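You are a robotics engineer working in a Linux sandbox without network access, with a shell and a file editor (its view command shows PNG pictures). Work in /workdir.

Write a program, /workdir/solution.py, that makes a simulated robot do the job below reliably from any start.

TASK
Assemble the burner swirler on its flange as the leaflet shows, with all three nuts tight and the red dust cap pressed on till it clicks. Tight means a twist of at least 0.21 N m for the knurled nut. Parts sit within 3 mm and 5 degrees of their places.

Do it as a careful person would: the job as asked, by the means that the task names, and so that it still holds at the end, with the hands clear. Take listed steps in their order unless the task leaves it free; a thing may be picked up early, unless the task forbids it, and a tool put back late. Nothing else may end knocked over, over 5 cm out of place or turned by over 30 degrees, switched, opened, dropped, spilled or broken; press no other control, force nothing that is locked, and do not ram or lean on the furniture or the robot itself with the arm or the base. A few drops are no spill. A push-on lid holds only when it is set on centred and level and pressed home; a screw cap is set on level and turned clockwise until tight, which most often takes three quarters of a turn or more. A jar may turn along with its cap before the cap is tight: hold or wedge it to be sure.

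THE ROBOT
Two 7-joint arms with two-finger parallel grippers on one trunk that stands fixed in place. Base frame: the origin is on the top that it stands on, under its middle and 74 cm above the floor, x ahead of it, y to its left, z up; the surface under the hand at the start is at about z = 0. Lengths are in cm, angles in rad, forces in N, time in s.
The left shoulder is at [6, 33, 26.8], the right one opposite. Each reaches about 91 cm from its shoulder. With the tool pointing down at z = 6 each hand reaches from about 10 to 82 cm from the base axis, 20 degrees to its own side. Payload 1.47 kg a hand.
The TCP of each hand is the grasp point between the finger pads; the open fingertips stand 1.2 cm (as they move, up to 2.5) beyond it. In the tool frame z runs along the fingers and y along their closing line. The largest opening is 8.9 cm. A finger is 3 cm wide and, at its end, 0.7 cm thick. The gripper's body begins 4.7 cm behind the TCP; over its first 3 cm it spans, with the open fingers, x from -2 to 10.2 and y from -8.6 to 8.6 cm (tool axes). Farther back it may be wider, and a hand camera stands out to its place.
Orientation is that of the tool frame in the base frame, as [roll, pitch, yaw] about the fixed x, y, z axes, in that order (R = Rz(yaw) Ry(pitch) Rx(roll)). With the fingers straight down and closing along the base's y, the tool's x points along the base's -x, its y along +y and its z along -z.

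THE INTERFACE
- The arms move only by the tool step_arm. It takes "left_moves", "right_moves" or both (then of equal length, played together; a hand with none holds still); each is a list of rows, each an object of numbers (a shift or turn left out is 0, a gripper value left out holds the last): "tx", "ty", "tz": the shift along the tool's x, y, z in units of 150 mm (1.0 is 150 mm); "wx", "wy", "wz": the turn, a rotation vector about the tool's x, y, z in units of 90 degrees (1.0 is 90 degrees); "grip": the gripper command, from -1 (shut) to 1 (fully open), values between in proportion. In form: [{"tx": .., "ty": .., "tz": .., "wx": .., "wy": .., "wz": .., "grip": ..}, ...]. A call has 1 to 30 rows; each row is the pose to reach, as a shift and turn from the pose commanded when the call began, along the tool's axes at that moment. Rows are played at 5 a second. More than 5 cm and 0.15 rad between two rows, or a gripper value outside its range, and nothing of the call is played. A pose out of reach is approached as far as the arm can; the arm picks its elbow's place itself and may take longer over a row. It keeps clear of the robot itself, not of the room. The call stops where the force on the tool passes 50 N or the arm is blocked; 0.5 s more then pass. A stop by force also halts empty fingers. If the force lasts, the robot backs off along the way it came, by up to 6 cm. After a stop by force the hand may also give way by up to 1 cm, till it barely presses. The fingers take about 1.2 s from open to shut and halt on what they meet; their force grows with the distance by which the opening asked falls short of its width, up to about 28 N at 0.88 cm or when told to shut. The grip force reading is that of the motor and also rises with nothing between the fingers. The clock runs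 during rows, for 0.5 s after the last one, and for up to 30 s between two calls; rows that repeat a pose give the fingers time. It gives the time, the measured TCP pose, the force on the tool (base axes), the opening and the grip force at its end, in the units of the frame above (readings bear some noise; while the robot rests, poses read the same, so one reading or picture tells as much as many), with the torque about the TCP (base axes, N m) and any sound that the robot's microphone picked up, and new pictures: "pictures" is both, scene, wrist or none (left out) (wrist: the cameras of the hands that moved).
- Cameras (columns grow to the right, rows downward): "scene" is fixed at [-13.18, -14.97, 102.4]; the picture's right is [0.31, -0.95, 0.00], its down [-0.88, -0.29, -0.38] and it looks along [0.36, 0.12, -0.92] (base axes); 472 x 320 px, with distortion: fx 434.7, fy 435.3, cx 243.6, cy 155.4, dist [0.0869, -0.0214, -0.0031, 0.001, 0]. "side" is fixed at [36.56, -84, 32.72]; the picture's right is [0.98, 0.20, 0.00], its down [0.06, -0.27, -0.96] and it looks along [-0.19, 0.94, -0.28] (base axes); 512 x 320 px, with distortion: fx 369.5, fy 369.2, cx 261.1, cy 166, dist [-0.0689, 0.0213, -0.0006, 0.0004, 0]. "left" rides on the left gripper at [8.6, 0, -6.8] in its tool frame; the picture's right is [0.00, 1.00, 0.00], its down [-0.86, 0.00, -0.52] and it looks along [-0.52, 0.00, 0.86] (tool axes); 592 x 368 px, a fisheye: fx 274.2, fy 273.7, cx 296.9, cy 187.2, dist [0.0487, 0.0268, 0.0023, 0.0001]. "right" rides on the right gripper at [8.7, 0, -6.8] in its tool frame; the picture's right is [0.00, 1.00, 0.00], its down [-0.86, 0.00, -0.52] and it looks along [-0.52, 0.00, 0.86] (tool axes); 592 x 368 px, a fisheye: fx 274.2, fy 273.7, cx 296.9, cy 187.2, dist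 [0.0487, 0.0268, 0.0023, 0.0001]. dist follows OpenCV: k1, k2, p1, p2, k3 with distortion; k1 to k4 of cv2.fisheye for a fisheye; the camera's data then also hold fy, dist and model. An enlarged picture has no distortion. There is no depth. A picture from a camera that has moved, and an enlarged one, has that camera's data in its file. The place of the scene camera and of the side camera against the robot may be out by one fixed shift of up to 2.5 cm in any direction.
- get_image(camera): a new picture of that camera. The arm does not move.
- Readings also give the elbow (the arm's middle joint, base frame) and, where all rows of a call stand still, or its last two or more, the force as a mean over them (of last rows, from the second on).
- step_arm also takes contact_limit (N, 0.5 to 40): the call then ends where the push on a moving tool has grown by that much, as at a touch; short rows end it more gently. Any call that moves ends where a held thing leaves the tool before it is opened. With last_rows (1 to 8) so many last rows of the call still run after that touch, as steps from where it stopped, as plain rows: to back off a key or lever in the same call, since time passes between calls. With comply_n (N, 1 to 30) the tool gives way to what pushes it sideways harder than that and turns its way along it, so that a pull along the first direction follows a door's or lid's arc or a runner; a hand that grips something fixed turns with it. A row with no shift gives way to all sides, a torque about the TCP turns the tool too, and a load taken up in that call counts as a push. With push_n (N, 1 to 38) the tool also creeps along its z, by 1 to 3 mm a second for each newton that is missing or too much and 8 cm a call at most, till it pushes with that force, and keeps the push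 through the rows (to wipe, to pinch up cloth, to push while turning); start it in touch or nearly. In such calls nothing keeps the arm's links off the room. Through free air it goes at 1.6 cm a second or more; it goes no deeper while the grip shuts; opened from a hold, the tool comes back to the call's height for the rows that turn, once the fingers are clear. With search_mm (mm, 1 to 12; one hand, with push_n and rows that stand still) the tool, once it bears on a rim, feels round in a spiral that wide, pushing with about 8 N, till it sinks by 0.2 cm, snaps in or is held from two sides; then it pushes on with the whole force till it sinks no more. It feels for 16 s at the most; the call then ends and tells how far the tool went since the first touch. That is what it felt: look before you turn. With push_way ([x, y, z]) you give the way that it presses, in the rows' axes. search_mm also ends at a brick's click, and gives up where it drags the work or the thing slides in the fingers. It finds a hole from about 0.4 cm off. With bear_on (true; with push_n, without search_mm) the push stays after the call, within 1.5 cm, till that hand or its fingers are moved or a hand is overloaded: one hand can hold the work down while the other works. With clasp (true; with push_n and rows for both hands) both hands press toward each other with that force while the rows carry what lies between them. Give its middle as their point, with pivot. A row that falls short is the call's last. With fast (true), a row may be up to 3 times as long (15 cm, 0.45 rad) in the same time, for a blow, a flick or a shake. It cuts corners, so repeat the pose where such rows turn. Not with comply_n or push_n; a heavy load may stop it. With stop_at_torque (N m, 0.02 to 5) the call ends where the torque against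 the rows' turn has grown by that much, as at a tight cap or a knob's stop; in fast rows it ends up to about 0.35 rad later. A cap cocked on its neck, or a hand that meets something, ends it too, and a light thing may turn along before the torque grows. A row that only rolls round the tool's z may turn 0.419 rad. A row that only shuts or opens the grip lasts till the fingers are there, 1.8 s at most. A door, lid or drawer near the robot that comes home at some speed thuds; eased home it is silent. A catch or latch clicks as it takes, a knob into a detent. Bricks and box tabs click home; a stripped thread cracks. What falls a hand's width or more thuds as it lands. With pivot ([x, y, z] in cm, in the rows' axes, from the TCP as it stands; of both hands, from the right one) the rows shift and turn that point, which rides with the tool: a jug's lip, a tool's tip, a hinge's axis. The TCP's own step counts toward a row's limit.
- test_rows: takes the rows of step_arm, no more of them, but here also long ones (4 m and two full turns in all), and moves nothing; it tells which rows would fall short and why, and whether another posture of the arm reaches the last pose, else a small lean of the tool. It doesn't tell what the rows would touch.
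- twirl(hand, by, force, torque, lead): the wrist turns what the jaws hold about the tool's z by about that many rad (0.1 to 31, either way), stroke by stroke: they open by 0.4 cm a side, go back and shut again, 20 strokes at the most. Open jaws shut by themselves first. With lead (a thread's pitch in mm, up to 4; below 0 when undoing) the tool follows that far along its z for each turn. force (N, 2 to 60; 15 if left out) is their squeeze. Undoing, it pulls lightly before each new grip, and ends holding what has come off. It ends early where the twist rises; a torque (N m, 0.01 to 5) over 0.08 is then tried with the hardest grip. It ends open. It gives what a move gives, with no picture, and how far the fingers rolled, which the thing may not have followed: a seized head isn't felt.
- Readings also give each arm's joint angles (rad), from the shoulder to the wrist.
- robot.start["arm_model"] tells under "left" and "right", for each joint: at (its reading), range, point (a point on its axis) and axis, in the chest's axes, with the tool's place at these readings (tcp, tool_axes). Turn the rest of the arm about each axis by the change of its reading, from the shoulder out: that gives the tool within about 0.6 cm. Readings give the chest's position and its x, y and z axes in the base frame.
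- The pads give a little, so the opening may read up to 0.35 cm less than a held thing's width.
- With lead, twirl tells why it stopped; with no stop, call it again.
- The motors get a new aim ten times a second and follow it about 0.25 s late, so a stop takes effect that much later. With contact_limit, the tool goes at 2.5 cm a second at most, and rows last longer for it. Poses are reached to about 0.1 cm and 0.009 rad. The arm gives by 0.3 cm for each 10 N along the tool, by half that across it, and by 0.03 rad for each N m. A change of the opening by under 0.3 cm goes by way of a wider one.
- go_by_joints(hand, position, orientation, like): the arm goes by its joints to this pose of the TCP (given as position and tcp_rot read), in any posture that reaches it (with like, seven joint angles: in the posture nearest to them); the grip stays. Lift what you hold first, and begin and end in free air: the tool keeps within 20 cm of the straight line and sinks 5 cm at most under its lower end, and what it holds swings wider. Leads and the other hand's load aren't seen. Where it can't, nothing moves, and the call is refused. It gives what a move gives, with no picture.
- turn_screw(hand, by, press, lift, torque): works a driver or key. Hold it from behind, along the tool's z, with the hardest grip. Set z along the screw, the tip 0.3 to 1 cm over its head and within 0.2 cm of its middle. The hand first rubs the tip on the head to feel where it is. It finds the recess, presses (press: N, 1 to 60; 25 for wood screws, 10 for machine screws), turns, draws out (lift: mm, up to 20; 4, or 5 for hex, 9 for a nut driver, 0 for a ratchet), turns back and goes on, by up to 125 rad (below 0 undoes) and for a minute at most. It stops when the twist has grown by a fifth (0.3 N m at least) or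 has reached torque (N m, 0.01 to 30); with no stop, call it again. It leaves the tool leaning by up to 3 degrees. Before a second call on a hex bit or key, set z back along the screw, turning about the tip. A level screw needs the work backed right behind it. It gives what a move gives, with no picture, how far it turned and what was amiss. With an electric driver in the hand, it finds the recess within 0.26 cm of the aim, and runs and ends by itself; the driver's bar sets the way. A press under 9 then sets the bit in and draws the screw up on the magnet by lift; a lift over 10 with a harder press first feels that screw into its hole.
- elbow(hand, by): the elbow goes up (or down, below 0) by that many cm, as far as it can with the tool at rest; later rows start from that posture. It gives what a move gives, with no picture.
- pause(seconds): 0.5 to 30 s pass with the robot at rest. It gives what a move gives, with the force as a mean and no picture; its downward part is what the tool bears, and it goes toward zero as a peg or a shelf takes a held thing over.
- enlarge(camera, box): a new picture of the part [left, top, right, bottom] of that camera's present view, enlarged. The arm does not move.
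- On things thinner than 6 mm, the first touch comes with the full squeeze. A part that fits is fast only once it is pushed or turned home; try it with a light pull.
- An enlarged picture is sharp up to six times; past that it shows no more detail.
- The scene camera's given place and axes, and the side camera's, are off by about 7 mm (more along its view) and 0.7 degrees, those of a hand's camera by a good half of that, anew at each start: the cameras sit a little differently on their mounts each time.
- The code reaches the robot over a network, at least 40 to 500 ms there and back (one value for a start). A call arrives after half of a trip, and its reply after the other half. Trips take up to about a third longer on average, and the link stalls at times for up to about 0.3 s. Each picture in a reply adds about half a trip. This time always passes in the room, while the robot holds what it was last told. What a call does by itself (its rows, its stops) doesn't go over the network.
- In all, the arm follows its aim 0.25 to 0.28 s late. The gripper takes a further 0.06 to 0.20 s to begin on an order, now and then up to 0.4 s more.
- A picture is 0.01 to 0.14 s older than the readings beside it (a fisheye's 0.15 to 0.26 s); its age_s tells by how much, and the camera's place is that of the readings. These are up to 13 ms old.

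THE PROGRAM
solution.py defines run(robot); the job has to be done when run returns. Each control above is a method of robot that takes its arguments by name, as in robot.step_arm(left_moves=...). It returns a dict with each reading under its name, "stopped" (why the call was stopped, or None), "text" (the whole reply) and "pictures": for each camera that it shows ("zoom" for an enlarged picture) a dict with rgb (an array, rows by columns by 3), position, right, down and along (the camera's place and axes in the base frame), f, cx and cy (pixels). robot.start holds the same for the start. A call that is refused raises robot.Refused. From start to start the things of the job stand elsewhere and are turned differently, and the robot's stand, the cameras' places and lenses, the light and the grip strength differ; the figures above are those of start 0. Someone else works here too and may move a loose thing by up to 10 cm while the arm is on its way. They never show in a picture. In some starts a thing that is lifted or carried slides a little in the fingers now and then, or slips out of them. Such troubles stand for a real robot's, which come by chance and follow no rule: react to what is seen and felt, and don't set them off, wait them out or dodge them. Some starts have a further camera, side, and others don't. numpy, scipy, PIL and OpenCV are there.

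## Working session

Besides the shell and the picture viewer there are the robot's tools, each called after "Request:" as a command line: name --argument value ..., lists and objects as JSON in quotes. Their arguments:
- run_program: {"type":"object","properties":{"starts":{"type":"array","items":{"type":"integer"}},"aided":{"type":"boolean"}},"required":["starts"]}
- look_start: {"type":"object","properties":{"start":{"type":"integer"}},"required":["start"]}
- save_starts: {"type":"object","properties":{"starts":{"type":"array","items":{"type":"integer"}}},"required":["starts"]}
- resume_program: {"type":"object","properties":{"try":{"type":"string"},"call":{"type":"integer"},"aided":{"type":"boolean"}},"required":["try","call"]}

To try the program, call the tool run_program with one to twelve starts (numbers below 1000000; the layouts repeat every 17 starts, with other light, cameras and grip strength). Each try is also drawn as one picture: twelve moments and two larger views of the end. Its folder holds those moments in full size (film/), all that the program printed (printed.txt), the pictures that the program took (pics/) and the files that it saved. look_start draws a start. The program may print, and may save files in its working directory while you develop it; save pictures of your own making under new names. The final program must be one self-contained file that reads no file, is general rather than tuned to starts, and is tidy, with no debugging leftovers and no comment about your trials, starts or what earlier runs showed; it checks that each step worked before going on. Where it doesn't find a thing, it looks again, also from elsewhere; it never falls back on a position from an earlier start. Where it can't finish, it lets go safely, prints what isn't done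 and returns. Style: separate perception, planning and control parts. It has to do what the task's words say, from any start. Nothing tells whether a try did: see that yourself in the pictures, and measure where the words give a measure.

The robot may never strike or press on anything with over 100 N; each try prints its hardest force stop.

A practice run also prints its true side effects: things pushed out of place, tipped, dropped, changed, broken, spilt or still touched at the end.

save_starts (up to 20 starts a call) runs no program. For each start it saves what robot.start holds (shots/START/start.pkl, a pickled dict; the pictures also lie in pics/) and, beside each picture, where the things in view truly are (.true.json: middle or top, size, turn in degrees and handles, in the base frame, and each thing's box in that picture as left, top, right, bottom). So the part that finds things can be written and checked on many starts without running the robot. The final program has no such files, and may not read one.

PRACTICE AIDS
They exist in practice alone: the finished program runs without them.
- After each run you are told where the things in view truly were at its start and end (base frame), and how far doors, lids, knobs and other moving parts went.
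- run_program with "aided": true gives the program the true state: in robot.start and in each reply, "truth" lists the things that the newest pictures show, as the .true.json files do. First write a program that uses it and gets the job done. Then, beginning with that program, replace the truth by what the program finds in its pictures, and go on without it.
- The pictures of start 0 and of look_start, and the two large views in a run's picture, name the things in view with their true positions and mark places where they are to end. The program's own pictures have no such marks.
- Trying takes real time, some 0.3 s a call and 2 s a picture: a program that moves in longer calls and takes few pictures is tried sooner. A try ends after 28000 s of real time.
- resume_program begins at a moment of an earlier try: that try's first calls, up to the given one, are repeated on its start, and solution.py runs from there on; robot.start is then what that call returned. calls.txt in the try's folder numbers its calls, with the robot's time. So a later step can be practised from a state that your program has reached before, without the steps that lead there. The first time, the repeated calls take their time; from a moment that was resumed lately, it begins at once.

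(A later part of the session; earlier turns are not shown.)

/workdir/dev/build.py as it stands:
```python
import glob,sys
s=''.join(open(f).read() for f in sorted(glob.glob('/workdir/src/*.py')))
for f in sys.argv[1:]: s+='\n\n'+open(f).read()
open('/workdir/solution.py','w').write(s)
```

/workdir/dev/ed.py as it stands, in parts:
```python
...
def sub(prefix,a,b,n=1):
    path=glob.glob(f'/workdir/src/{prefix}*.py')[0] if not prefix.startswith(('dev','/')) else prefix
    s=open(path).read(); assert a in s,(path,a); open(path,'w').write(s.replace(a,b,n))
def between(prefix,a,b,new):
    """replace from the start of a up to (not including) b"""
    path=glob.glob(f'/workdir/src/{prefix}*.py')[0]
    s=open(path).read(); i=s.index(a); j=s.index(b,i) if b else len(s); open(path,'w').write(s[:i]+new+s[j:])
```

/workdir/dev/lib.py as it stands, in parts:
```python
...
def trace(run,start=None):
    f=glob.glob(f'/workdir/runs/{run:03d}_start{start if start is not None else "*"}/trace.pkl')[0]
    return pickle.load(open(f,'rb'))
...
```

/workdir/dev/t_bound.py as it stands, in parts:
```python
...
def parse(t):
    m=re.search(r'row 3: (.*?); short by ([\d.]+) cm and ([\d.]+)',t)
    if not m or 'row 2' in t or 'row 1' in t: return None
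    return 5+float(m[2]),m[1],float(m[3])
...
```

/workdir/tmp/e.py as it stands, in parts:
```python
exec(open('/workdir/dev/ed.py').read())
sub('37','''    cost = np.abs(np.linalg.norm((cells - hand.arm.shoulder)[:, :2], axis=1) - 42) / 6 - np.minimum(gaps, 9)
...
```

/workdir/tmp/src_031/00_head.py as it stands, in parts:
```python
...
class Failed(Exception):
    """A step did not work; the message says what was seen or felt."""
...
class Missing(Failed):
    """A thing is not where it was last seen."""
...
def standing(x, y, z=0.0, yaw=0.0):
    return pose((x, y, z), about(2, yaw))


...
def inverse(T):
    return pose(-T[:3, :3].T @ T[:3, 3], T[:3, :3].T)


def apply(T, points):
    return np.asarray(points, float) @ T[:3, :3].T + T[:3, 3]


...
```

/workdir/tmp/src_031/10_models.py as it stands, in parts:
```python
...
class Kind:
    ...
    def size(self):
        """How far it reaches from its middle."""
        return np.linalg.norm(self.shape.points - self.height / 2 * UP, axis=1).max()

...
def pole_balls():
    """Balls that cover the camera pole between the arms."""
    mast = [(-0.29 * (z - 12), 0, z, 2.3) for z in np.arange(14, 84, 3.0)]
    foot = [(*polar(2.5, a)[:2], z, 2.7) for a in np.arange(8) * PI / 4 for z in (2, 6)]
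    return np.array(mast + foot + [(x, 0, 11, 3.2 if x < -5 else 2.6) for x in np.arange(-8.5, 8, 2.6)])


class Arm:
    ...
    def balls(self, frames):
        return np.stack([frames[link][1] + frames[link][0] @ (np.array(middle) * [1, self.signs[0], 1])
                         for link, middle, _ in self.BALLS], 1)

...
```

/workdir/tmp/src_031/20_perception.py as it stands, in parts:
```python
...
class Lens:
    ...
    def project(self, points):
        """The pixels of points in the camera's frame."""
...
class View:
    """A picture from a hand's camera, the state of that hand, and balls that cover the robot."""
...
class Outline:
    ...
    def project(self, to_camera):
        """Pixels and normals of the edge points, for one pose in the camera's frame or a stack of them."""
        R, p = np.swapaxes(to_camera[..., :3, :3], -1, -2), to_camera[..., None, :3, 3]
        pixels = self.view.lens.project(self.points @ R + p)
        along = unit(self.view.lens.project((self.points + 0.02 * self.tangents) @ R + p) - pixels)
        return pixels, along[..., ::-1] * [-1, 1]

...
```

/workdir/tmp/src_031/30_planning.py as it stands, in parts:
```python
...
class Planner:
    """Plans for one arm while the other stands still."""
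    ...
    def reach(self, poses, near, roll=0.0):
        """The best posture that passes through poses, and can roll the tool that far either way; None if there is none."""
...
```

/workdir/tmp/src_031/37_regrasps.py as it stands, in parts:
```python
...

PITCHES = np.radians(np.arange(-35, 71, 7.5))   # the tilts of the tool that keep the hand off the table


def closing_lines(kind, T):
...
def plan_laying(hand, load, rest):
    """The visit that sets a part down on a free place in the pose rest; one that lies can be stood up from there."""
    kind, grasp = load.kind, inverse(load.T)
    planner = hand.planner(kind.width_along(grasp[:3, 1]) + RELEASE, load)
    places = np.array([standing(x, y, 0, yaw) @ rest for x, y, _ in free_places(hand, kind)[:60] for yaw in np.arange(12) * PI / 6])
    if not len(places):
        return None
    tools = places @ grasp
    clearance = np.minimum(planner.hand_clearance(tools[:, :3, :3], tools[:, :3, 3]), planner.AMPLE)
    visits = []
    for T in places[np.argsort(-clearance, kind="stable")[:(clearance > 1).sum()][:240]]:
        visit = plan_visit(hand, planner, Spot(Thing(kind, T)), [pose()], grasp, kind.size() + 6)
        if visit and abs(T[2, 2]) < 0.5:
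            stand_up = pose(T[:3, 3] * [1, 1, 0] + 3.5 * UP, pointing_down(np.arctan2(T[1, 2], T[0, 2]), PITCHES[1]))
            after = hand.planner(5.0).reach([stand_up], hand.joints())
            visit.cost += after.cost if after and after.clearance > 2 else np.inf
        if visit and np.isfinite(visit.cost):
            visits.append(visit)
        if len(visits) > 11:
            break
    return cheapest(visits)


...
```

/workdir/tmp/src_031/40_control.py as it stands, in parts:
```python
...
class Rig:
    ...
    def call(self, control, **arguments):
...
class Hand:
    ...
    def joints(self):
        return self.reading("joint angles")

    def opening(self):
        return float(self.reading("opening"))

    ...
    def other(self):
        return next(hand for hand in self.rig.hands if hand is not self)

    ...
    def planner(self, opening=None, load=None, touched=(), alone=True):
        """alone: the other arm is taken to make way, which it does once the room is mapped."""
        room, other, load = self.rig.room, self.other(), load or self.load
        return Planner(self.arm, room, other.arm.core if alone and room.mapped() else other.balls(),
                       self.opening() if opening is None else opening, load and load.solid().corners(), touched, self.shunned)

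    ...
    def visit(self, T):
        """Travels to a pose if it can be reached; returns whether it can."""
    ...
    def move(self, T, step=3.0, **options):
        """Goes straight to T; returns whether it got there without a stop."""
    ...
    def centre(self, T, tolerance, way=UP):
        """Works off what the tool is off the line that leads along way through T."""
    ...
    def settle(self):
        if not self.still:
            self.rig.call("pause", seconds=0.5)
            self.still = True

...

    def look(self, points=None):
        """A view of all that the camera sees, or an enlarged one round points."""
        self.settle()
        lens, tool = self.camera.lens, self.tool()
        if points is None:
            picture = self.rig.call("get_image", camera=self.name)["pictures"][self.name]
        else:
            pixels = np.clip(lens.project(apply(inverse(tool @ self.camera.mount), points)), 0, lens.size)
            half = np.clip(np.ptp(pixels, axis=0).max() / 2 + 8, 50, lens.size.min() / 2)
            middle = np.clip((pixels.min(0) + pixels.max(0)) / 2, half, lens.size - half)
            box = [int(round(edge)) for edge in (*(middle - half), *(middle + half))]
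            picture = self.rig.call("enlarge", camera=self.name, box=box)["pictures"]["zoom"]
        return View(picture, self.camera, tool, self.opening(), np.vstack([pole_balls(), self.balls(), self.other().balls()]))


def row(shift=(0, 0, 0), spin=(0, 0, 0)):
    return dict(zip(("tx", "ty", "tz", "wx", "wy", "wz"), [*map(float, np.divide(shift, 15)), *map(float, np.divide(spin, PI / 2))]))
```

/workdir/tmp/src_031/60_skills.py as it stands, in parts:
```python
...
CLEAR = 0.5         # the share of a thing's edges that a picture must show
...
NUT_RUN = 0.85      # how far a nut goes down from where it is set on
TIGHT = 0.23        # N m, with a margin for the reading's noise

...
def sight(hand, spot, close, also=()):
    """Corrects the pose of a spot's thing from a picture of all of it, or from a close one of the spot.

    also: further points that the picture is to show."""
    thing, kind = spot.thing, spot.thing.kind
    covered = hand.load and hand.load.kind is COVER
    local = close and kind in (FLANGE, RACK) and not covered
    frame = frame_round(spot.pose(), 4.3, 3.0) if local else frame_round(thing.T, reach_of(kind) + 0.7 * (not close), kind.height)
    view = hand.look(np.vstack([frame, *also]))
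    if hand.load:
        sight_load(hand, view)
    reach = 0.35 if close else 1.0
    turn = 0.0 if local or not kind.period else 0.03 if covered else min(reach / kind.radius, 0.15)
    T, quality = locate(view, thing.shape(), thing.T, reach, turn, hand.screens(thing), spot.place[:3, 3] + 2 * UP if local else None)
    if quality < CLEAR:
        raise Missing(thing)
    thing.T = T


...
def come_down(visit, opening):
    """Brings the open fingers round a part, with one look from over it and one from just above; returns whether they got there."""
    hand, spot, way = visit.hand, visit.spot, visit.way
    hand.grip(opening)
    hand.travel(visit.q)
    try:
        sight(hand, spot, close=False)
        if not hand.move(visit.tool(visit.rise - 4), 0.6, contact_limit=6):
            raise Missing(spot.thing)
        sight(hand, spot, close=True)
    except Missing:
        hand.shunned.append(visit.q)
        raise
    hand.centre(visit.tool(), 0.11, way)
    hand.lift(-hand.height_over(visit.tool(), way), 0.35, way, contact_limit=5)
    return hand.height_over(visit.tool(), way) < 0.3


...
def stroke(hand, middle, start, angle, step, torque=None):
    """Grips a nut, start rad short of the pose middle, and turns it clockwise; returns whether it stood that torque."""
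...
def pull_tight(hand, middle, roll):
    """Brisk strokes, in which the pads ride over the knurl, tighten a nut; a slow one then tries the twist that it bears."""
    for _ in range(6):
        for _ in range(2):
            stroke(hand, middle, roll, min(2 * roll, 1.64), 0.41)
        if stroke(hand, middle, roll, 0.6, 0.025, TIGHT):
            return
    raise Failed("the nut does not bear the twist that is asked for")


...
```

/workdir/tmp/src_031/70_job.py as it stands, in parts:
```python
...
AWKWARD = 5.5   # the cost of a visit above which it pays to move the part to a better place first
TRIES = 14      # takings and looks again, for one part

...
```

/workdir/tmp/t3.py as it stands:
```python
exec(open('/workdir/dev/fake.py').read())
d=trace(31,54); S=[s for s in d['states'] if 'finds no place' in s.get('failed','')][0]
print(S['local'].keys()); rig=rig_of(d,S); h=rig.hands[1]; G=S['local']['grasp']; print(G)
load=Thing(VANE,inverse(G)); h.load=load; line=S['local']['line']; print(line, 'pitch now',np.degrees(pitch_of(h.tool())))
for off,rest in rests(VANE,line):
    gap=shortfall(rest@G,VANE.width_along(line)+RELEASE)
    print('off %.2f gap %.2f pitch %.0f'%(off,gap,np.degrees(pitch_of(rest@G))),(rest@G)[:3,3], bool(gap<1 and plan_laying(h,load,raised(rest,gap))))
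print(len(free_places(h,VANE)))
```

```bash
cd /workdir; cat > tmp/e1.py <<'E'
exec(open('/workdir/dev/ed.py').read())
between('40','    def look(self, points=None):','\n\ndef row(','''    def look(self, points=None):
        """A view of all that the camera sees, or an enlarged one round points where that shows them better."""
        self.settle()
        lens, tool, picture = self.camera.lens, self.tool(), None
        if points is not None:
            pixels = np.clip(lens.project(apply(inverse(tool @ self.camera.mount), points)), 0, lens.size)
            half = np.clip(np.ptp(pixels, axis=0).max() / 2 + 8, 50, lens.size.min() / 2)
            middle = np.clip((pixels.min(0) + pixels.max(0)) / 2, half, lens.size - half)
            box = [int(round(edge)) for edge in (*(middle - half), *(middle + half))]
            picture = self.rig.call("enlarge", camera=self.name, box=box)["pictures"]["zoom"]
        if not picture or picture["f"] < 0.8 * lens.focal[0]:
            picture = self.rig.call("get_image", camera=self.name)["pictures"][self.name]
        return View(picture, self.camera, tool, self.opening(), np.vstack([pole_balls(), self.balls(), self.other().balls()]))
''')
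sub('37','''            after = hand.planner(5.0).reach([stand_up], hand.joints())
            visit.cost += after.cost if after and after.clearance > 2 else np.inf
        if visit and np.isfinite(visit.cost):
            visits.append(visit)
        if len(visits) > 11:
            break
''','''            after = empty.reach([stand_up], hand.joints())
            visit.cost += after.cost if after and after.clearance > 2 else DEAD_END
        if visit:
            visits.append(visit)
        if sum(visit.cost < DEAD_END for visit in visits) > 11:
            break
''')
sub('37','''    places = np.array([standing(x, y, 0, yaw) @ rest''','''    empty = Planner(hand.arm, hand.rig.room, hand.other().arm.core, 5.0)
    places = np.array([standing(x, y, 0, yaw) @ rest''')
sub('37','''that keep the hand off the table
''','''that keep the hand off the table
DEAD_END = 20.0     # the cost of laying a part where the same hand cannot stand it up
''')
sub('37','one that lies can be stood up from there."""','if it lies, then best where it can be stood up."""')
sub('60','''    if quality < CLEAR:
        raise Missing(thing)
''','''    if quality < CLEAR:
        hand.shunned.append(hand.joints())
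        raise Missing(thing)
''')
between('60','''    try:
        sight(hand, spot, close=False)''','    hand.centre(visit.tool(), 0.11, way)','''    sight(hand, spot, close=False)
    if not hand.move(visit.tool(visit.rise - 4), 0.6, contact_limit=6):
        hand.shunned.append(visit.q)
        raise Missing(spot.thing)
    sight(hand, spot, close=True)
''')
sub('60','TIGHT = 0.23        # N m, with a margin for the reading\'s noise','TIGHT = 0.21        # N m')
between('60','    for _ in range(6):\n        for _ in range(2):\n            stroke','    raise Failed("the nut does not bear','''    for margin in (0.02, 0.02, 0.02, 0.01, 0.01, 0.0, 0.0):
        for _ in range(2):
            stroke(hand, middle, roll, min(2 * roll, 1.64), 0.41)
        if stroke(hand, middle, roll, 0.6, 0.025, TIGHT + margin):
            return
''')
sub('70','TRIES = 14 ','TRIES = 20 ')
E
python3 tmp/e1.py; python3 tmp/t3.py | tail -5; cat > tmp/t4.py <<'E'
exec(open('/workdir/dev/lib.py').read())
import collections
C=collections.Counter(); N=collections.Counter()
for f in sorted(glob.glob('/workdir/runs/031_*/trace.pkl')):
    d=pickle.load(open(f,'rb'))
    for e in d['log']:
        if e['pic'].get('model')!='fisheye':
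            N[tuple(e['by'][:2])]+=1
            if e['pic']['f']<220: C[tuple(e['by'][:2])]+=1
print({k:(C[k],N[k]) for k in C})
E
python3 tmp/t4.py; grep -h "FOUND flange\|SEARCH flange" runs/0{2[6-9],30}_*/trace.txt | head -12 | cut -c1-80; cat src/00_head.py | sed -n 1,75p
```

```text
off 1.57 gap 9.00 pitch 126 [-2.4   0.04 -0.25] False
off 1.57 gap 0.08 pitch 36 [-1.85  0.04  2.65] True
off 1.57 gap 9.00 pitch -54 [2.4  0.04 3.45] False
off 1.57 gap 9.00 pitch -144 [ 1.85  0.04 -2.15] False
188
{('sight', 'line_up'): (19, 392)}
1691.9   SEARCH flange [31.04 19.76  3.5 ] call 849
1714.9   FOUND flange [31.16 19.68  3.5 ]
1729.9   SEARCH flange [31.06 19.71  3.5 ] call 871
1752.6   FOUND flange [31.11 19.78  3.5 ]
1766.8   SEARCH flange [31.09 19.74  3.5 ] call 892
1789.2   FOUND flange [31.16 19.7   3.5 ]
1804.7   SEARCH flange [31.07 19.72  3.5 ] call 913
1827.9   FOUND flange [31.11 19.78  3.5 ]
1842.4   SEARCH flange [31.09 19.72  3.5 ] call 934
1864.9   FOUND flange [31.16 19.69  3.5 ]
1880.0   SEARCH flange [31.08 19.73  3.5 ] call 955
1903.2   FOUND flange [31.16 19.71  3.5 ]
"""Assembles the burner swirler on its flange.

Lengths are in cm, angles in rad, poses are 4x4 matrices in the base frame.
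The parts of the file: geometry, models, perception, planning, control, the job.
"""
from contextlib import suppress
from dataclasses import dataclass, field
from itertools import chain, islice, product

import cv2
import numpy as np
from scipy import ndimage
from scipy.optimize import least_squares
from scipy.sparse.csgraph import dijkstra
from scipy.spatial.transform import Rotation

HANDS = ("left", "right")
PI = np.pi
UP = np.array([0.0, 0.0, 1.0])


class Failed(Exception):
    """A step did not work; the message says what was seen or felt."""


class NoWay(Failed):
    """An arm cannot get to where it is wanted."""


class Refusal(NoWay):
    """The robot has turned a move down."""


class Missing(Failed):
    """A thing is not where it was last seen."""

    def __init__(self, thing):
        super().__init__(f"the {thing.kind.name} is not where it was")
        self.thing = thing


class Askew(Failed):
    """A part that was let go does not sit in its place; thing is the part as it lies."""

    def __init__(self, thing):
        super().__init__(f"the {thing.kind.name} does not sit in its place")
        self.thing = thing


class Lost(Failed):
    """A part has left the fingers or its place; T is where it was last known to be."""

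    def __init__(self, kind, T):
        super().__init__(f"the {kind.name} is gone from the fingers or its place")
        self.kind, self.T = kind, T


class BadHold(Failed):
    """The held part cannot be fitted as it lies in the fingers."""


# ======================================================================
# Geometry
# ======================================================================

def wrap(angle):
    return (angle + PI) % (2 * PI) - PI


def unit(v):
    return v / (np.linalg.norm(v, axis=-1, keepdims=True) + 1e-12)


def about(axis, angle):
    """Rotation matrices about axis 0, 1 or 2, for one angle or an array of them."""
```

```bash
cd /workdir; python3 dev/build.py dev/f_trace.py; python3 -c "import ast;ast.parse(open('solution.py').read())"
```

```text
(no output)
```

Request:
run_program --starts '[60,61,62,63,64,65,66,67,68,69,70,71]'

```text
start 60: the program ran to its end; ended at 1392 s after 880 calls; force stops 0; side effects: none; picture: runs/032_start60/film.png
truly, at the start (base frame, cm): burner flange middle [30.4, 20.7, 3.5], turned -88.0 degrees; swirl vane middle [38.1, 50.1, 3.2], turned -6.0 degrees; swirl vane middle [37.7, 46.5, 3.2], turned -6.0 degrees; swirl vane middle [37.3, 42.9, 3.2], turned -6.0 degrees; swirl vane middle [36.9, 39.4, 3.2], turned -6.0 degrees; swirl vane middle [36.5, 35.8, 3.2], turned -6.0 degrees; swirl vane middle [32.6, 48.9, 3.2], turned -6.0 degrees; swirl vane middle [32.2, 45.3, 3.2], turned -6.0 degrees; swirl vane middle [31.8, 41.8, 3.2], turned -6.0 degrees; swirl vane middle [31.4, 38.2, 3.2], turned -6.0 degrees; hub cone middle [13.6, 65.7, 1.6], turned -25.0 degrees; fuel nozzle middle [35.6, 59.0, 1.6], turned -65.0 degrees; outlet cover middle [20.5, -1.7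, 2.0], turned -160.0 degrees; copper seal ring middle [22.4, 70.1, 0.5], turned -86.0 degrees; knurled nut middle [21.8, -30.2, 0.8], turned 21.0 degrees; knurled nut middle [41.7, 2.3, 0.8], turned 53.0 degrees
truly, at the end (base frame, cm): burner flange middle [30.4, 20.7, 3.5], turned -88.0 degrees; swirl vane middle [26.0, 17.9, 3.0], turned -107.0 degrees; swirl vane middle [28.8, 15.8, 3.0], turned -67.0 degrees; swirl vane middle [35.0, 18.3, 3.0], turned 13.0 degrees; swirl vane middle [32.5, 16.2, 3.0], turned -27.0 degrees; swirl vane middle [33.5, 24.9, 3.0], turned -87.0 degrees; swirl vane middle [35.5, 21.9, 3.0], turned -127.0 degrees; swirl vane middle [30.1, 25.9, 3.0], turned 134.0 degrees; swirl vane middle [26.9, 24.5, 3.0], turned -7.0 degrees; swirl vane middle [25.2, 21.4, 3.0], turned 34.0 degrees; hub cone middle [30.3, 20.7, 2.6], turned -150.0 degrees; outlet cover middle [29.9, 19.6, 6.9], turned 152.0 degrees; copper seal ring middle [30.4, 20.7, 5.9], turned 147.0 degrees; knurled nut middle [26.2, 27.5, 6.4], turned 118.0 degrees; knurled nut middle [38.4, 21.0, 6.4], turned 53.0 degrees; knurled nut middle [26.6, 13.7, 6.4], turned 33.0 degrees
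calls 880 real 1357

start 61: the program ran to its end; ended at 1434 s after 898 calls; force stops 0; side effects: none; picture: runs/032_start61/film.png
truly, at the start (base frame, cm): burner flange middle [37.1, 15.8, 3.5], turned 49.0 degrees; swirl vane middle [63.5, 29.5, 3.2], turned -60.0 degrees; swirl vane middle [60.4, 27.7, 3.2], turned -60.0 degrees; swirl vane middle [57.3, 25.9, 3.2], turned -60.0 degrees; swirl vane middle [54.1, 24.1, 3.2], turned -60.0 degrees; swirl vane middle [51.0, 22.3, 3.2], turned -60.0 degrees; swirl vane middle [59.2, 33.3, 3.2], turned -60.0 degrees; swirl vane middle [56.1, 31.5, 3.2], turned -60.0 degrees; swirl vane middle [53.0, 29.7, 3.2], turned -60.0 degrees; swirl vane middle [49.9, 27.9, 3.2], turned -60.0 degrees; hub cone middle [37.0, 41.7, 1.6], turned 51.0 degrees; fuel nozzle middle [68.4, 36.9, 1.6], turned 112.0 degrees; outlet cover middle [20.7, 2.0, 2.0], turned -134.0 degrees; copper seal ring middle [61.9, 48.6, 0.5], turned -126.0 degrees; knurled nut middle [7.6, -15.4, 0.8], turned -36.0 degrees; knurled nut middle [15.3, -14.0, 0.8], turned 84.0 degrees
truly, at the end (base frame, cm): burner flange middle [37.0, 15.8, 3.5], turned 48.0 degrees; swirl vane middle [37.0, 10.6, 3.0], turned -50.0 degrees; swirl vane middle [41.5, 18.4, 3.0], turned -110.0 degrees; swirl vane middle [31.9, 15.0, 3.0], turned -130.0 degrees; swirl vane middle [35.3, 20.7, 3.0], turned -30.0 degrees; swirl vane middle [40.4, 11.8, 3.0], turned 169.0 degrees; swirl vane middle [33.6, 11.9, 3.0], turned -90.0 degrees; swirl vane middle [38.8, 20.7, 3.0], turned -71.0 degrees; swirl vane middle [32.6, 18.5, 3.0], turned -170.0 degrees; swirl vane middle [42.1, 14.9, 3.0], turned -150.0 degrees; hub cone middle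 [37.0, 15.8, 2.6], turned -12.0 degrees; fuel nozzle middle [37.0, 15.8, 4.6], turned 71.0 degrees; outlet cover middle [38.0, 16.3, 6.9], turned -72.0 degrees; copper seal ring middle [37.0, 15.9, 5.9], turned 147.0 degrees; knurled nut middle [31.0, 21.1, 6.4], turned 35.0 degrees; knurled nut middle [35.4, 8.0, 6.4], turned 120.0 degrees
calls 898 real 1415

start 62: the program ran to its end; ended at 1470 s after 930 calls; force stops 0; side effects: none; picture: runs/032_start62/film.png
truly, at the start (base frame, cm): burner flange middle [34.2, 16.8, 3.5], turned -135.0 degrees; swirl vane middle [59.8, 38.3, 3.2], turned -64.0 degrees; swirl vane middle [56.6, 36.8, 3.2], turned -64.0 degrees; swirl vane middle [53.4, 35.2, 3.2], turned -64.0 degrees; swirl vane middle [50.1, 33.6, 3.2], turned -64.0 degrees; swirl vane middle [46.9, 32.1, 3.2], turned -64.0 degrees; swirl vane middle [55.9, 42.4, 3.2], turned -64.0 degrees; swirl vane middle [52.6, 40.8, 3.2], turned -64.0 degrees; swirl vane middle [49.4, 39.3, 3.2], turned -64.0 degrees; swirl vane middle [46.2, 37.7, 3.2], turned -64.0 degrees; hub cone middle [45.0, 48.1, 1.6], turned -128.0 degrees; fuel nozzle middle [28.3, 33.5, 1.6], turned 157.0 degrees; outlet cover middle [21.1, -1.6, 2.0], turned -149.0 degrees; copper seal ring middle [67.1, 61.6, 0.5], turned -145.0 degrees; knurled nut middle [10.7, -12.2, 0.8], turned 102.0 degrees; knurled nut middle [-3.7, -15.9, 0.8], turned 166.0 degrees
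truly, at the end (base frame, cm): burner flange middle [34.1, 16.7, 3.5], turned -136.0 degrees; swirl vane middle [35.4, 11.7, 3.0], turned -33.0 degrees; swirl vane middle [29.4, 14.5, 3.0], turned -114.0 degrees; swirl vane middle [31.9, 12.0, 3.0], turned -76.0 degrees; swirl vane middle [31.0, 21.0, 3.0], turned -15.0 degrees; swirl vane middle [29.1, 18.1, 3.0], turned -156.0 degrees; swirl vane middle [34.5, 21.9, 3.0], turned -55.0 degrees; swirl vane middle [37.7, 20.4, 3.0], turned -96.0 degrees; swirl vane middle [39.2, 17.2, 3.0], turned -133.0 degrees; swirl vane middle [38.3, 13.8, 3.0], turned -175.0 degrees; hub cone middle [34.1, 16.7, 2.6], turned 157.0 degrees; fuel nozzle middle [34.0, 16.8, 4.6], turned -144.0 degrees; outlet cover middle [34.8, 15.9, 6.9], turned -136.0 degrees; copper seal ring middle [34.0, 16.7, 5.9], turned -63.0 degrees; knurled nut middle [36.2, 24.4, 6.4], turned 151.0 degrees; knurled nut middle [26.3, 14.7, 6.4], turned 180.0 degrees
Trying again: the cover is gone from the fingers or its place.
calls 930 real 1483

start 63: the program ran to its end; ended at 1798 s after 1104 calls; force stops 0; side effects: none; picture: runs/032_start63/film.png
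truly, at the start (base frame, cm): burner flange middle [24.3, 10.1, 3.5], turned 20.0 degrees; swirl vane middle [21.8, 44.5, 3.2], turned 12.0 degrees; swirl vane middle [22.6, 41.0, 3.2], turned 12.0 degrees; swirl vane middle [23.4, 37.5, 3.2], turned 12.0 degrees; swirl vane middle [24.1, 34.0, 3.2], turned 12.0 degrees; swirl vane middle [24.9, 30.5, 3.2], turned 12.0 degrees; swirl vane middle [16.9, 41.6, 3.2], turned 12.0 degrees; swirl vane middle [17.7, 38.1, 3.2], turned 12.0 degrees; swirl vane middle [18.5, 34.6, 3.2], turned 12.0 degrees; swirl vane middle [19.2, 31.1, 3.2], turned 12.0 degrees; hub cone middle [26.4, 61.6, 1.6], turned -175.0 degrees; fuel nozzle middle [34.0, 26.1, 1.6], turned 117.0 degrees; outlet cover middle [38.9, -31.5, 2.0], turned -148.0 degrees; copper seal ring middle [34.7, 55.0, 0.5], turned 33.0 degrees; knurled nut middle [20.5, -34.4, 0.8], turned -147.0 degrees; knurled nut middle [28.3, -11.5, 0.8], turned 28.0 degrees
truly, at the end (base frame, cm): burner flange middle [24.2, 10.1, 3.5], turned 19.0 degrees; swirl vane middle [25.1, 15.2, 3.0], turned -58.0 degrees; swirl vane middle [28.2, 13.5, 3.0], turned -99.0 degrees; swirl vane middle [21.6, 14.5, 3.0], turned -19.0 degrees; swirl vane middle [28.2, 6.8, 3.0], turned 1.0 degrees; swirl vane middle [29.4, 10.1, 3.0], turned 41.0 degrees; swirl vane middle [25.1, 4.9, 3.0], turned -39.0 degrees; swirl vane middle [21.7, 5.5, 3.0], turned -79.0 degrees; swirl vane middle [19.3, 8.2, 3.0], turned -118.0 degrees; swirl vane middle [19.4, 11.8, 3.0], turned 20.0 degrees; hub cone middle [24.3, 10.1, 2.6], turned 149.0 degrees; fuel nozzle middle [24.3, 10.1, 4.6], turned 145.0 degrees; outlet cover middle [25.4, 9.9, 6.9], turned -101.0 degrees; copper seal ring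 middle [24.3, 10.2, 5.9], turned -73.0 degrees; knurled nut middle [21.6, 17.6, 6.4], turned 97.0 degrees; knurled nut middle [19.0, 4.0, 6.4], turned 33.0 degrees
Trying again: the hub cone is gone from the fingers or its place.
Trying again: the hub cone is gone from the fingers or its place.
calls 1104 real 1821

start 64: the program ran to its end; ended at 1417 s after 920 calls; force stops 0; side effects: none; picture: runs/032_start64/film.png
truly, at the start (base frame, cm): burner flange middle [35.2, 16.1, 3.5], turned -133.0 degrees; swirl vane middle [50.6, 40.4, 3.2], turned -50.0 degrees; swirl vane middle [47.8, 38.1, 3.2], turned -50.0 degrees; swirl vane middle [45.1, 35.8, 3.2], turned -50.0 degrees; swirl vane middle [42.3, 33.5, 3.2], turned -50.0 degrees; swirl vane middle [39.6, 31.1, 3.2], turned -50.0 degrees; swirl vane middle [45.7, 43.4, 3.2], turned -50.0 degrees; swirl vane middle [42.9, 41.1, 3.2], turned -50.0 degrees; swirl vane middle [40.2, 38.8, 3.2], turned -50.0 degrees; swirl vane middle [37.4, 36.4, 3.2], turned -50.0 degrees; hub cone middle [63.2, 23.8, 1.6], turned -4.0 degrees; fuel nozzle middle [50.5, 53.7, 1.6], turned 90.0 degrees; outlet cover middle [21.8, -1.2, 2.0], turned 44.0 degrees; copper seal ring middle [74.1, 27.5, 0.5], turned -81.0 degrees; knurled nut middle [9.8, -12.1, 0.8], turned 21.0 degrees; knurled nut middle [13.3, -15.9, 0.8], turned 116.0 degrees
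truly, at the end (base frame, cm): burner flange middle [35.2, 16.1, 3.5], turned -133.0 degrees; swirl vane middle [38.7, 20.0, 3.0], turned 88.0 degrees; swirl vane middle [39.5, 13.3, 3.0], turned 8.0 degrees; swirl vane middle [36.8, 11.2, 3.0], turned -33.0 degrees; swirl vane middle [32.0, 20.2, 3.0], turned 168.0 degrees; swirl vane middle [35.4, 21.3, 3.0], turned -51.0 degrees; swirl vane middle [40.3, 16.8, 3.0], turned -132.0 degrees; swirl vane middle [30.1, 17.2, 3.0], turned -152.0 degrees; swirl vane middle [33.2, 11.3, 3.0], turned -72.0 degrees; swirl vane middle [30.6, 13.7, 3.0], turned -112.0 degrees; hub cone middle [35.2, 16.2, 2.6], turned 45.0 degrees; fuel nozzle middle [35.2, 16.2, 4.6], turned 78.0 degrees; outlet cover middle [34.2, 15.8, 6.9], turned 106.0 degrees; copper seal ring middle [35.3, 16.1, 5.9], turned -26.0 degrees; knurled nut middle [37.0, 23.9, 6.4], turned 74.0 degrees; knurled nut middle [27.5, 13.8, 6.4], turned 87.0 degrees
Trying again: the hub cone is not where it was.
calls 920 real 1431

start 65: the program ran to its end; ended at 1326 s after 896 calls; force stops 0; side effects: none; picture: runs/032_start65/film.png
truly, at the start (base frame, cm): burner flange middle [25.9, 21.5, 3.5], turned -85.0 degrees; swirl vane middle [25.3, 50.2, 3.2], turned 4.0 degrees; swirl vane middle [25.5, 46.6, 3.2], turned 4.0 degrees; swirl vane middle [25.8, 43.0, 3.2], turned 4.0 degrees; swirl vane middle [26.0, 39.4, 3.2], turned 4.0 degrees; swirl vane middle [26.2, 35.8, 3.2], turned 4.0 degrees; swirl vane middle [20.0, 48.1, 3.2], turned 4.0 degrees; swirl vane middle [20.2, 44.5, 3.2], turned 4.0 degrees; swirl vane middle [20.5, 40.9, 3.2], turned 4.0 degrees; swirl vane middle [20.7, 37.3, 3.2], turned 4.0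 degrees; hub cone middle [36.9, 56.6, 1.6], turned 51.0 degrees; fuel nozzle middle [35.9, 36.9, 1.6], turned 145.0 degrees; outlet cover middle [16.5, -0.4, 2.0], turned 163.0 degrees; copper seal ring middle [6.5, 46.3, 0.5], turned 63.0 degrees; knurled nut middle [39.2, -6.9, 0.8], turned -52.0 degrees; knurled nut middle [48.3, -12.1, 0.8], turned 68.0 degrees
truly, at the end (base frame, cm): burner flange middle [25.9, 21.5, 3.5], turned -85.0 degrees; swirl vane middle [30.7, 19.3, 3.0], turned 15.0 degrees; swirl vane middle [30.9, 22.8, 3.0], turned -123.0 degrees; swirl vane middle [28.2, 16.7, 3.0], turned -24.0 degrees; swirl vane middle [24.6, 16.4, 3.0], turned -65.0 degrees; swirl vane middle [28.8, 25.8, 3.0], turned -85.0 degrees; swirl vane middle [25.4, 26.6, 3.0], turned -45.0 degrees; swirl vane middle [22.2, 25.1, 3.0], turned -4.0 degrees; swirl vane middle [21.7, 18.4, 3.0], turned -105.0 degrees; swirl vane middle [20.7, 21.9, 3.0], turned 35.0 degrees; hub cone middle [25.9, 21.4, 2.6], turned -49.0 degrees; fuel nozzle middle [25.9, 21.4, 4.6], turned 69.0 degrees; outlet cover middle [25.4, 20.5, 6.9], turned 155.0 degrees; copper seal ring middle [25.9, 21.4, 5.9], turned -83.0 degrees; knurled nut middle [33.9, 22.1, 6.4], turned -48.0 degrees; knurled nut middle [21.4, 28.1, 6.4], turned 168.0 degrees
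calls 896 real 1345

start 66: the program ran to its end; ended at 1728 s after 906 calls; force stops 0; side effects: none; picture: runs/032_start66/film.png
truly, at the start (base frame, cm): burner flange middle [35.2, 16.2, 3.5], turned -74.0 degrees; swirl vane middle [40.3, 47.0, 3.2], turned -16.0 degrees; swirl vane middle [39.3, 43.5, 3.2], turned -16.0 degrees; swirl vane middle [38.4, 40.1, 3.2], turned -16.0 degrees; swirl vane middle [37.4, 36.6, 3.2], turned -16.0 degrees; swirl vane middle [36.4, 33.1, 3.2], turned -16.0 degrees; swirl vane middle [34.6, 46.7, 3.2], turned -16.0 degrees; swirl vane middle [33.6, 43.3, 3.2], turned -16.0 degrees; swirl vane middle [32.7, 39.8, 3.2], turned -16.0 degrees; swirl vane middle [31.7, 36.3, 3.2], turned -16.0 degrees; hub cone middle [23.2, 52.8, 1.6], turned 40.0 degrees; fuel nozzle middle [40.4, 59.6, 1.6], turned 179.0 degrees; outlet cover middle [19.1, -7.4, 2.0], turned 97.0 degrees; copper seal ring middle [32.1, 59.2, 0.5], turned -84.0 degrees; knurled nut middle [16.6, 11.7, 0.8], turned -52.0 degrees; knurled nut middle [47.1, -20.3, 0.8], turned 122.0 degrees
truly, at the end (base frame, cm): burner flange middle [35.2, 16.2, 3.5], turned -75.0 degrees; swirl vane middle [39.6, 18.6, 3.0], turned -114.0 degrees; swirl vane middle [37.3, 20.9, 3.0], turned -73.0 degrees; swirl vane middle [31.6, 12.5, 3.0], turned -92.0 degrees; swirl vane middle [33.7, 21.2, 3.0], turned -33.0 degrees; swirl vane middle [30.8, 19.0, 3.0], turned 6.0 degrees; swirl vane middle [30.0, 15.6, 3.0], turned -134.0 degrees; swirl vane middle [34.9, 11.0, 3.0], turned -54.0 degrees; swirl vane middle [38.2, 12.0, 3.0], turned -13.0 degrees; swirl vane middle [40.2, 15.0, 3.0], turned 27.0 degrees; hub cone middle [35.2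, 16.2, 2.6], turned -54.0 degrees; fuel nozzle middle [35.2, 16.2, 4.6], turned 105.0 degrees; outlet cover middle [35.0, 15.1, 6.9], turned 166.0 degrees; copper seal ring middle [35.3, 16.2, 5.9], turned 163.0 degrees; knurled nut middle [29.5, 21.8, 6.4], turned -75.0 degrees; knurled nut middle [42.9, 18.3, 6.4], turned 138.0 degrees
Trying again: the nut is gone from the fingers or its place.
calls 906 real 1560

start 67: the program ran to its end; ended at 1678 s after 958 calls; force stops 0; side effects: none; picture: runs/032_start67/film.png
truly, at the start (base frame, cm): burner flange middle [25.3, 10.5, 3.5], turned -129.0 degrees; swirl vane middle [48.2, 30.5, 3.2], turned -45.0 degrees; swirl vane middle [45.7, 28.0, 3.2], turned -45.0 degrees; swirl vane middle [43.1, 25.5, 3.2], turned -45.0 degrees; swirl vane middle [40.6, 22.9, 3.2], turned -45.0 degrees; swirl vane middle [38.0, 20.4, 3.2], turned -45.0 degrees; swirl vane middle [43.1, 33.1, 3.2], turned -45.0 degrees; swirl vane middle [40.6, 30.5, 3.2], turned -45.0 degrees; swirl vane middle [38.0, 28.0, 3.2], turned -45.0 degrees; swirl vane middle [35.5, 25.5, 3.2], turned -45.0 degrees; hub cone middle [44.6, 13.4, 1.6], turned -75.0 degrees; fuel nozzle middle [23.0, 29.6, 1.6], turned -157.0 degrees; outlet cover middle [14.4, -15.3, 2.0], turned -23.0 degrees; copper seal ring middle [51.4, 51.8, 0.5], turned -130.0 degrees; knurled nut middle [-8.3, 3.1, 0.8], turned -93.0 degrees; knurled nut middle [-5.3, -14.9, 0.8], turned 5.0 degrees
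truly, at the end (base frame, cm): burner flange middle [25.4, 10.5, 3.5], turned -129.0 degrees; swirl vane middle [20.3, 11.2, 3.0], turned -147.0 degrees; swirl vane middle [21.9, 14.4, 3.0], turned 171.0 degrees; swirl vane middle [25.2, 15.7, 3.0], turned -48.0 degrees; swirl vane middle [28.6, 14.6, 3.0], turned -87.0 degrees; swirl vane middle [23.8, 5.5, 3.0], turned -68.0 degrees; swirl vane middle [21.0, 7.8, 3.0], turned 72.0 degrees; swirl vane middle [27.3, 5.7, 3.0], turned -27.0 degrees; swirl vane middle [30.4, 11.6, 3.0], turned -129.0 degrees; swirl vane middle [29.9, 8.1, 3.0], turned -169.0 degrees; hub cone middle [25.4, 10.5, 2.6], turned -83.0 degrees; fuel nozzle middle [25.4, 10.5, 4.6], turned 150.0 degrees; outlet cover middle [25.6, 11.7, 6.9], turned -9.0 degrees; copper seal ring middle [25.5, 10.6, 5.9], turned 176.0 degrees; knurled nut middle [26.6, 18.4, 6.4], turned 168.0 degrees; knurled nut middle [31.6, 5.5, 6.4], turned 102.0 degrees
Trying again: the nut is gone from the fingers or its place.
calls 956 real 1621

start 68: the program ran to its end; ended at 2482 s after 1183 calls; force stops 0; side effects: none; picture: runs/032_start68/film.png
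truly, at the start (base frame, cm): burner flange middle [18.9, 6.2, 3.5], turned 82.0 degrees; swirl vane middle [22.5, 35.7, 3.2], turned 0.0 degrees; swirl vane middle [22.5, 32.1, 3.2], turned 0.0 degrees; swirl vane middle [22.5, 28.5, 3.2], turned 0.0 degrees; swirl vane middle [22.5, 24.9, 3.2], turned 0.0 degrees; swirl vane middle [22.5, 21.3, 3.2], turned 0.0 degrees; swirl vane middle [17.1, 33.9, 3.2], turned 0.0 degrees; swirl vane middle [17.1, 30.3, 3.2], turned 0.0 degrees; swirl vane middle [17.1, 26.7, 3.2], turned 0.0 degrees; swirl vane middle [17.1, 23.1, 3.2], turned 0.0 degrees; hub cone middle [30.0, 27.7, 1.6], turned -17.0 degrees; fuel nozzle middle [15.9, 49.0, 1.6], turned -150.0 degrees; outlet cover middle [23.0, -16.9, 2.0], turned -88.0 degrees; copper seal ring middle [1.7, 23.7, 0.5], turned -18.0 degrees; knurled nut middle [1.6, -18.8, 0.8], turned 71.0 degrees; knurled nut middle [15.0, -31.4, 0.8], turned 96.0 degrees
truly, at the end (base frame, cm): burner flange middle [19.0, 6.3, 3.5], turned 83.0 degrees; swirl vane middle [17.7, 11.3, 3.0], turned -37.0 degrees; swirl vane middle [21.8, 2.0, 3.0], turned -17.0 degrees; swirl vane middle [18.4, 1.1, 3.0], turned -57.0 degrees; swirl vane middle [21.3, 11.0, 3.0], turned -76.0 degrees; swirl vane middle [23.7, 8.4, 3.0], turned 64.0 degrees; swirl vane middle [13.7, 5.9, 3.0], turned 44.0 degrees; swirl vane middle [15.2, 2.7, 3.0], turned 84.0 degrees; swirl vane middle [14.8, 9.4, 3.0], turned 4.0 degrees; swirl vane middle [23.9, 5.1, 3.0], turned 24.0 degrees; hub cone middle [19.0, 6.3, 2.6], turned -55.0 degrees; fuel nozzle middle [19.0, 6.3, 4.6], turned 84.0 degrees; outlet cover middle [19.6, 7.1, 6.9], turned -37.0 degrees; copper seal ring middle [19.0, 6.2, 5.9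], turned 79.0 degrees; knurled nut middle [22.1, -1.1, 6.4], turned 94.0 degrees; knurled nut middle [11.0, 7.3, 6.4], turned -179.0 degrees
Trying again: the vane does not sit in its place.
Trying again: the vane is not where it was.
Trying again: the vane is gone from the fingers or its place.
Trying again: the vane is gone from the fingers or its place.
Trying again: the left arm refuses that posture.
calls 1177 real 2129

start 69: the program ran to its end; ended at 1489 s after 921 calls; force stops 0; side effects: none; picture: runs/032_start69/film.png
truly, at the start (base frame, cm): burner flange middle [36.1, 14.5, 3.5], turned -133.0 degrees; swirl vane middle [61.5, 38.1, 3.2], turned -36.0 degrees; swirl vane middle [59.4, 35.2, 3.2], turned -36.0 degrees; swirl vane middle [57.3, 32.3, 3.2], turned -36.0 degrees; swirl vane middle [55.1, 29.4, 3.2], turned -36.0 degrees; swirl vane middle [53.0, 26.5, 3.2], turned -36.0 degrees; swirl vane middle [56.1, 39.8, 3.2], turned -36.0 degrees; swirl vane middle [54.0, 36.9, 3.2], turned -36.0 degrees; swirl vane middle [51.8, 34.0, 3.2], turned -36.0 degrees; swirl vane middle [49.7, 31.1, 3.2], turned -36.0 degrees; hub cone middle [49.0, 48.4, 1.6], turned 81.0 degrees; fuel nozzle middle [43.2, 25.9, 1.6], turned -67.0 degrees; outlet cover middle [22.4, -1.3, 2.0], turned 138.0 degrees; copper seal ring middle [67.9, 55.8, 0.5], turned 32.0 degrees; knurled nut middle [5.7, -9.9, 0.8], turned 157.0 degrees; knurled nut middle [17.0, 22.4, 0.8], turned -113.0 degrees
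truly, at the end (base frame, cm): burner flange middle [36.1, 14.5, 3.5], turned -134.0 degrees; swirl vane middle [34.1, 9.7, 3.0], turned -72.0 degrees; swirl vane middle [37.6, 9.6, 3.0], turned -34.0 degrees; swirl vane middle [31.0, 15.7, 3.0], turned -152.0 degrees; swirl vane middle [36.3, 19.8, 3.0], turned -53.0 degrees; swirl vane middle [39.6, 18.4, 3.0], turned -93.0 degrees; swirl vane middle [31.5, 12.2, 3.0], turned -114.0 degrees; swirl vane middle [40.5, 11.7, 3.0], turned -174.0 degrees; swirl vane middle [32.9, 18.7, 3.0], turned -12.0 degrees; hub cone middle [36.1, 14.5, 2.6], turned 66.0 degrees; fuel nozzle middle [36.1, 14.6, 4.6], turned -126.0 degrees; outlet cover middle [35.0, 14.3, 6.9], turned 107.0 degrees; copper seal ring middle [36.0, 14.6, 5.9], turned -27.0 degrees; knurled nut middle [38.0, 22.3, 6.4], turned -153.0 degrees; knurled nut middle [41.9, 9.0, 6.4], turned 168.0 degrees; knurled nut middle [28.4, 12.3, 6.4], turned -123.0 degrees
Trying again: the left arm was stopped (right hand): the held thing left the tool; the commanded pose is now the measured one.
Trying again: the nut is gone from the fingers or its place.
calls 921 real 1417

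start 70: the program ran to its end; ended at 1459 s after 934 calls; force stops 0; side effects: none; picture: runs/032_start70/film.png
truly, at the start (base frame, cm): burner flange middle [31.0, 19.7, 3.5], turned 177.0 degrees; swirl vane middle [25.8, 49.0, 3.2], turned 17.0 degrees; swirl vane middle [26.8, 45.5, 3.2], turned 17.0 degrees; swirl vane middle [27.9, 42.1, 3.2], turned 17.0 degrees; swirl vane middle [28.9, 38.6, 3.2], turned 17.0 degrees; swirl vane middle [30.0, 35.2, 3.2], turned 17.0 degrees; swirl vane middle [21.1, 45.7, 3.2], turned 17.0 degrees; swirl vane middle [22.2, 42.2, 3.2], turned 17.0 degrees; swirl vane middle [23.2, 38.8, 3.2], turned 17.0 degrees; swirl vane middle [24.3, 35.4, 3.2], turned 17.0 degrees; hub cone middle [4.7, 45.3, 1.6], turned 145.0 degrees; fuel nozzle middle [20.6, 77.4, 1.6], turned 156.0 degrees; outlet cover middle [22.5, -1.5, 2.0], turned -12.0 degrees; copper seal ring middle [31.0, 62.3, 0.5], turned -150.0 degrees; knurled nut middle [9.8, 24.9, 0.8], turned -155.0 degrees; knurled nut middle [41.3, 4.3, 0.8], turned 57.0 degrees
truly, at the end (base frame, cm): burner flange middle [31.1, 19.7, 3.5], turned 177.0 degrees; swirl vane middle [34.9, 16.2, 3.0], turned -1.0 degrees; swirl vane middle [35.2, 22.9, 3.0], turned 78.0 degrees; swirl vane middle [31.9, 14.5, 3.0], turned -41.0 degrees; swirl vane middle [28.3, 15.2, 3.0], turned -81.0 degrees; swirl vane middle [36.3, 19.5, 3.0], turned 39.0 degrees; swirl vane middle [32.1, 24.7, 3.0], turned -61.0 degrees; swirl vane middle [28.6, 24.3, 3.0], turned -22.0 degrees; swirl vane middle [26.3, 21.6, 3.0], turned 19.0 degrees; swirl vane middle [26.1, 18.0, 3.0], turned 58.0 degrees; hub cone middle [31.1, 19.7, 2.6], turned -22.0 degrees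; fuel nozzle middle [31.1, 19.6, 4.6], turned 167.0 degrees; outlet cover middle [30.2, 20.4, 6.9], turned 57.0 degrees; copper seal ring middle [31.2, 19.7, 5.9], turned 87.0 degrees; knurled nut middle [24.3, 24.0, 6.4], turned -138.0 degrees; knurled nut middle [30.7, 11.7, 6.4], turned 32.0 degrees
Trying again: the cover is not where it was.
calls 934 real 1530

start 71: the program ran to its end; ended at 1670 s after 920 calls; force stops 0; side effects: none; picture: runs/032_start71/film.png
truly, at the start (base frame, cm): burner flange middle [30.4, 15.8, 3.5], turned -82.0 degrees; swirl vane middle [30.1, 46.2, 3.2], turned 32.0 degrees; swirl vane middle [32.0, 43.2, 3.2], turned 32.0 degrees; swirl vane middle [33.9, 40.1, 3.2], turned 32.0 degrees; swirl vane middle [35.8, 37.1, 3.2], turned 32.0 degrees; swirl vane middle [37.7, 34.0, 3.2], turned 32.0 degrees; swirl vane middle [26.4, 41.8, 3.2], turned 32.0 degrees; swirl vane middle [28.3, 38.8, 3.2], turned 32.0 degrees; swirl vane middle [30.3, 35.7, 3.2], turned 32.0 degrees; swirl vane middle [32.2, 32.7, 3.2], turned 32.0 degrees; hub cone middle [37.3, 59.5, 1.6], turned -9.0 degrees; fuel nozzle middle [16.7, 28.9, 1.6], turned -170.0 degrees; outlet cover middle [43.5, -9.9, 2.0], turned 178.0 degrees; copper seal ring middle [14.1, 47.5, 0.5], turned 52.0 degrees; knurled nut middle [31.4, 1.5, 0.8], turned -165.0 degrees; knurled nut middle [50.0, -31.8, 0.8], turned -119.0 degrees
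truly, at the end (base frame, cm): burner flange middle [30.4, 15.8, 3.5], turned -83.0 degrees; swirl vane middle [33.2, 20.3, 3.0], turned -81.0 degrees; swirl vane middle [35.3, 13.9, 3.0], turned 18.0 degrees; swirl vane middle [32.8, 11.3, 3.0], turned -21.0 degrees; swirl vane middle [29.4, 10.8, 3.0], turned 118.0 degrees; swirl vane middle [35.4, 17.5, 3.0], turned 59.0 degrees; swirl vane middle [26.6, 19.3, 3.0], turned -1.0 degrees; swirl vane middle [25.3, 16.0, 3.0], turned 38.0 degrees; swirl vane middle [29.7, 21.0, 3.0], turned -42.0 degrees; swirl vane middle [26.4, 12.6, 3.0], turned 78.0 degrees; hub cone middle [30.5, 15.8, 2.6], turned -122.0 degrees; fuel nozzle middle [30.5, 15.9, 4.6], turned -133.0 degrees; outlet cover middle [30.0, 14.9, 6.9], turned 157.0 degrees; copper seal ring middle [30.3, 15.9, 5.9], turned 3.0 degrees; knurled nut middle [38.4, 16.8, 6.4], turned 180.0 degrees; knurled nut middle [27.3, 8.5, 6.4], turned -101.0 degrees
Trying again: the copper ring is not where it was.
calls 920 real 1522
```

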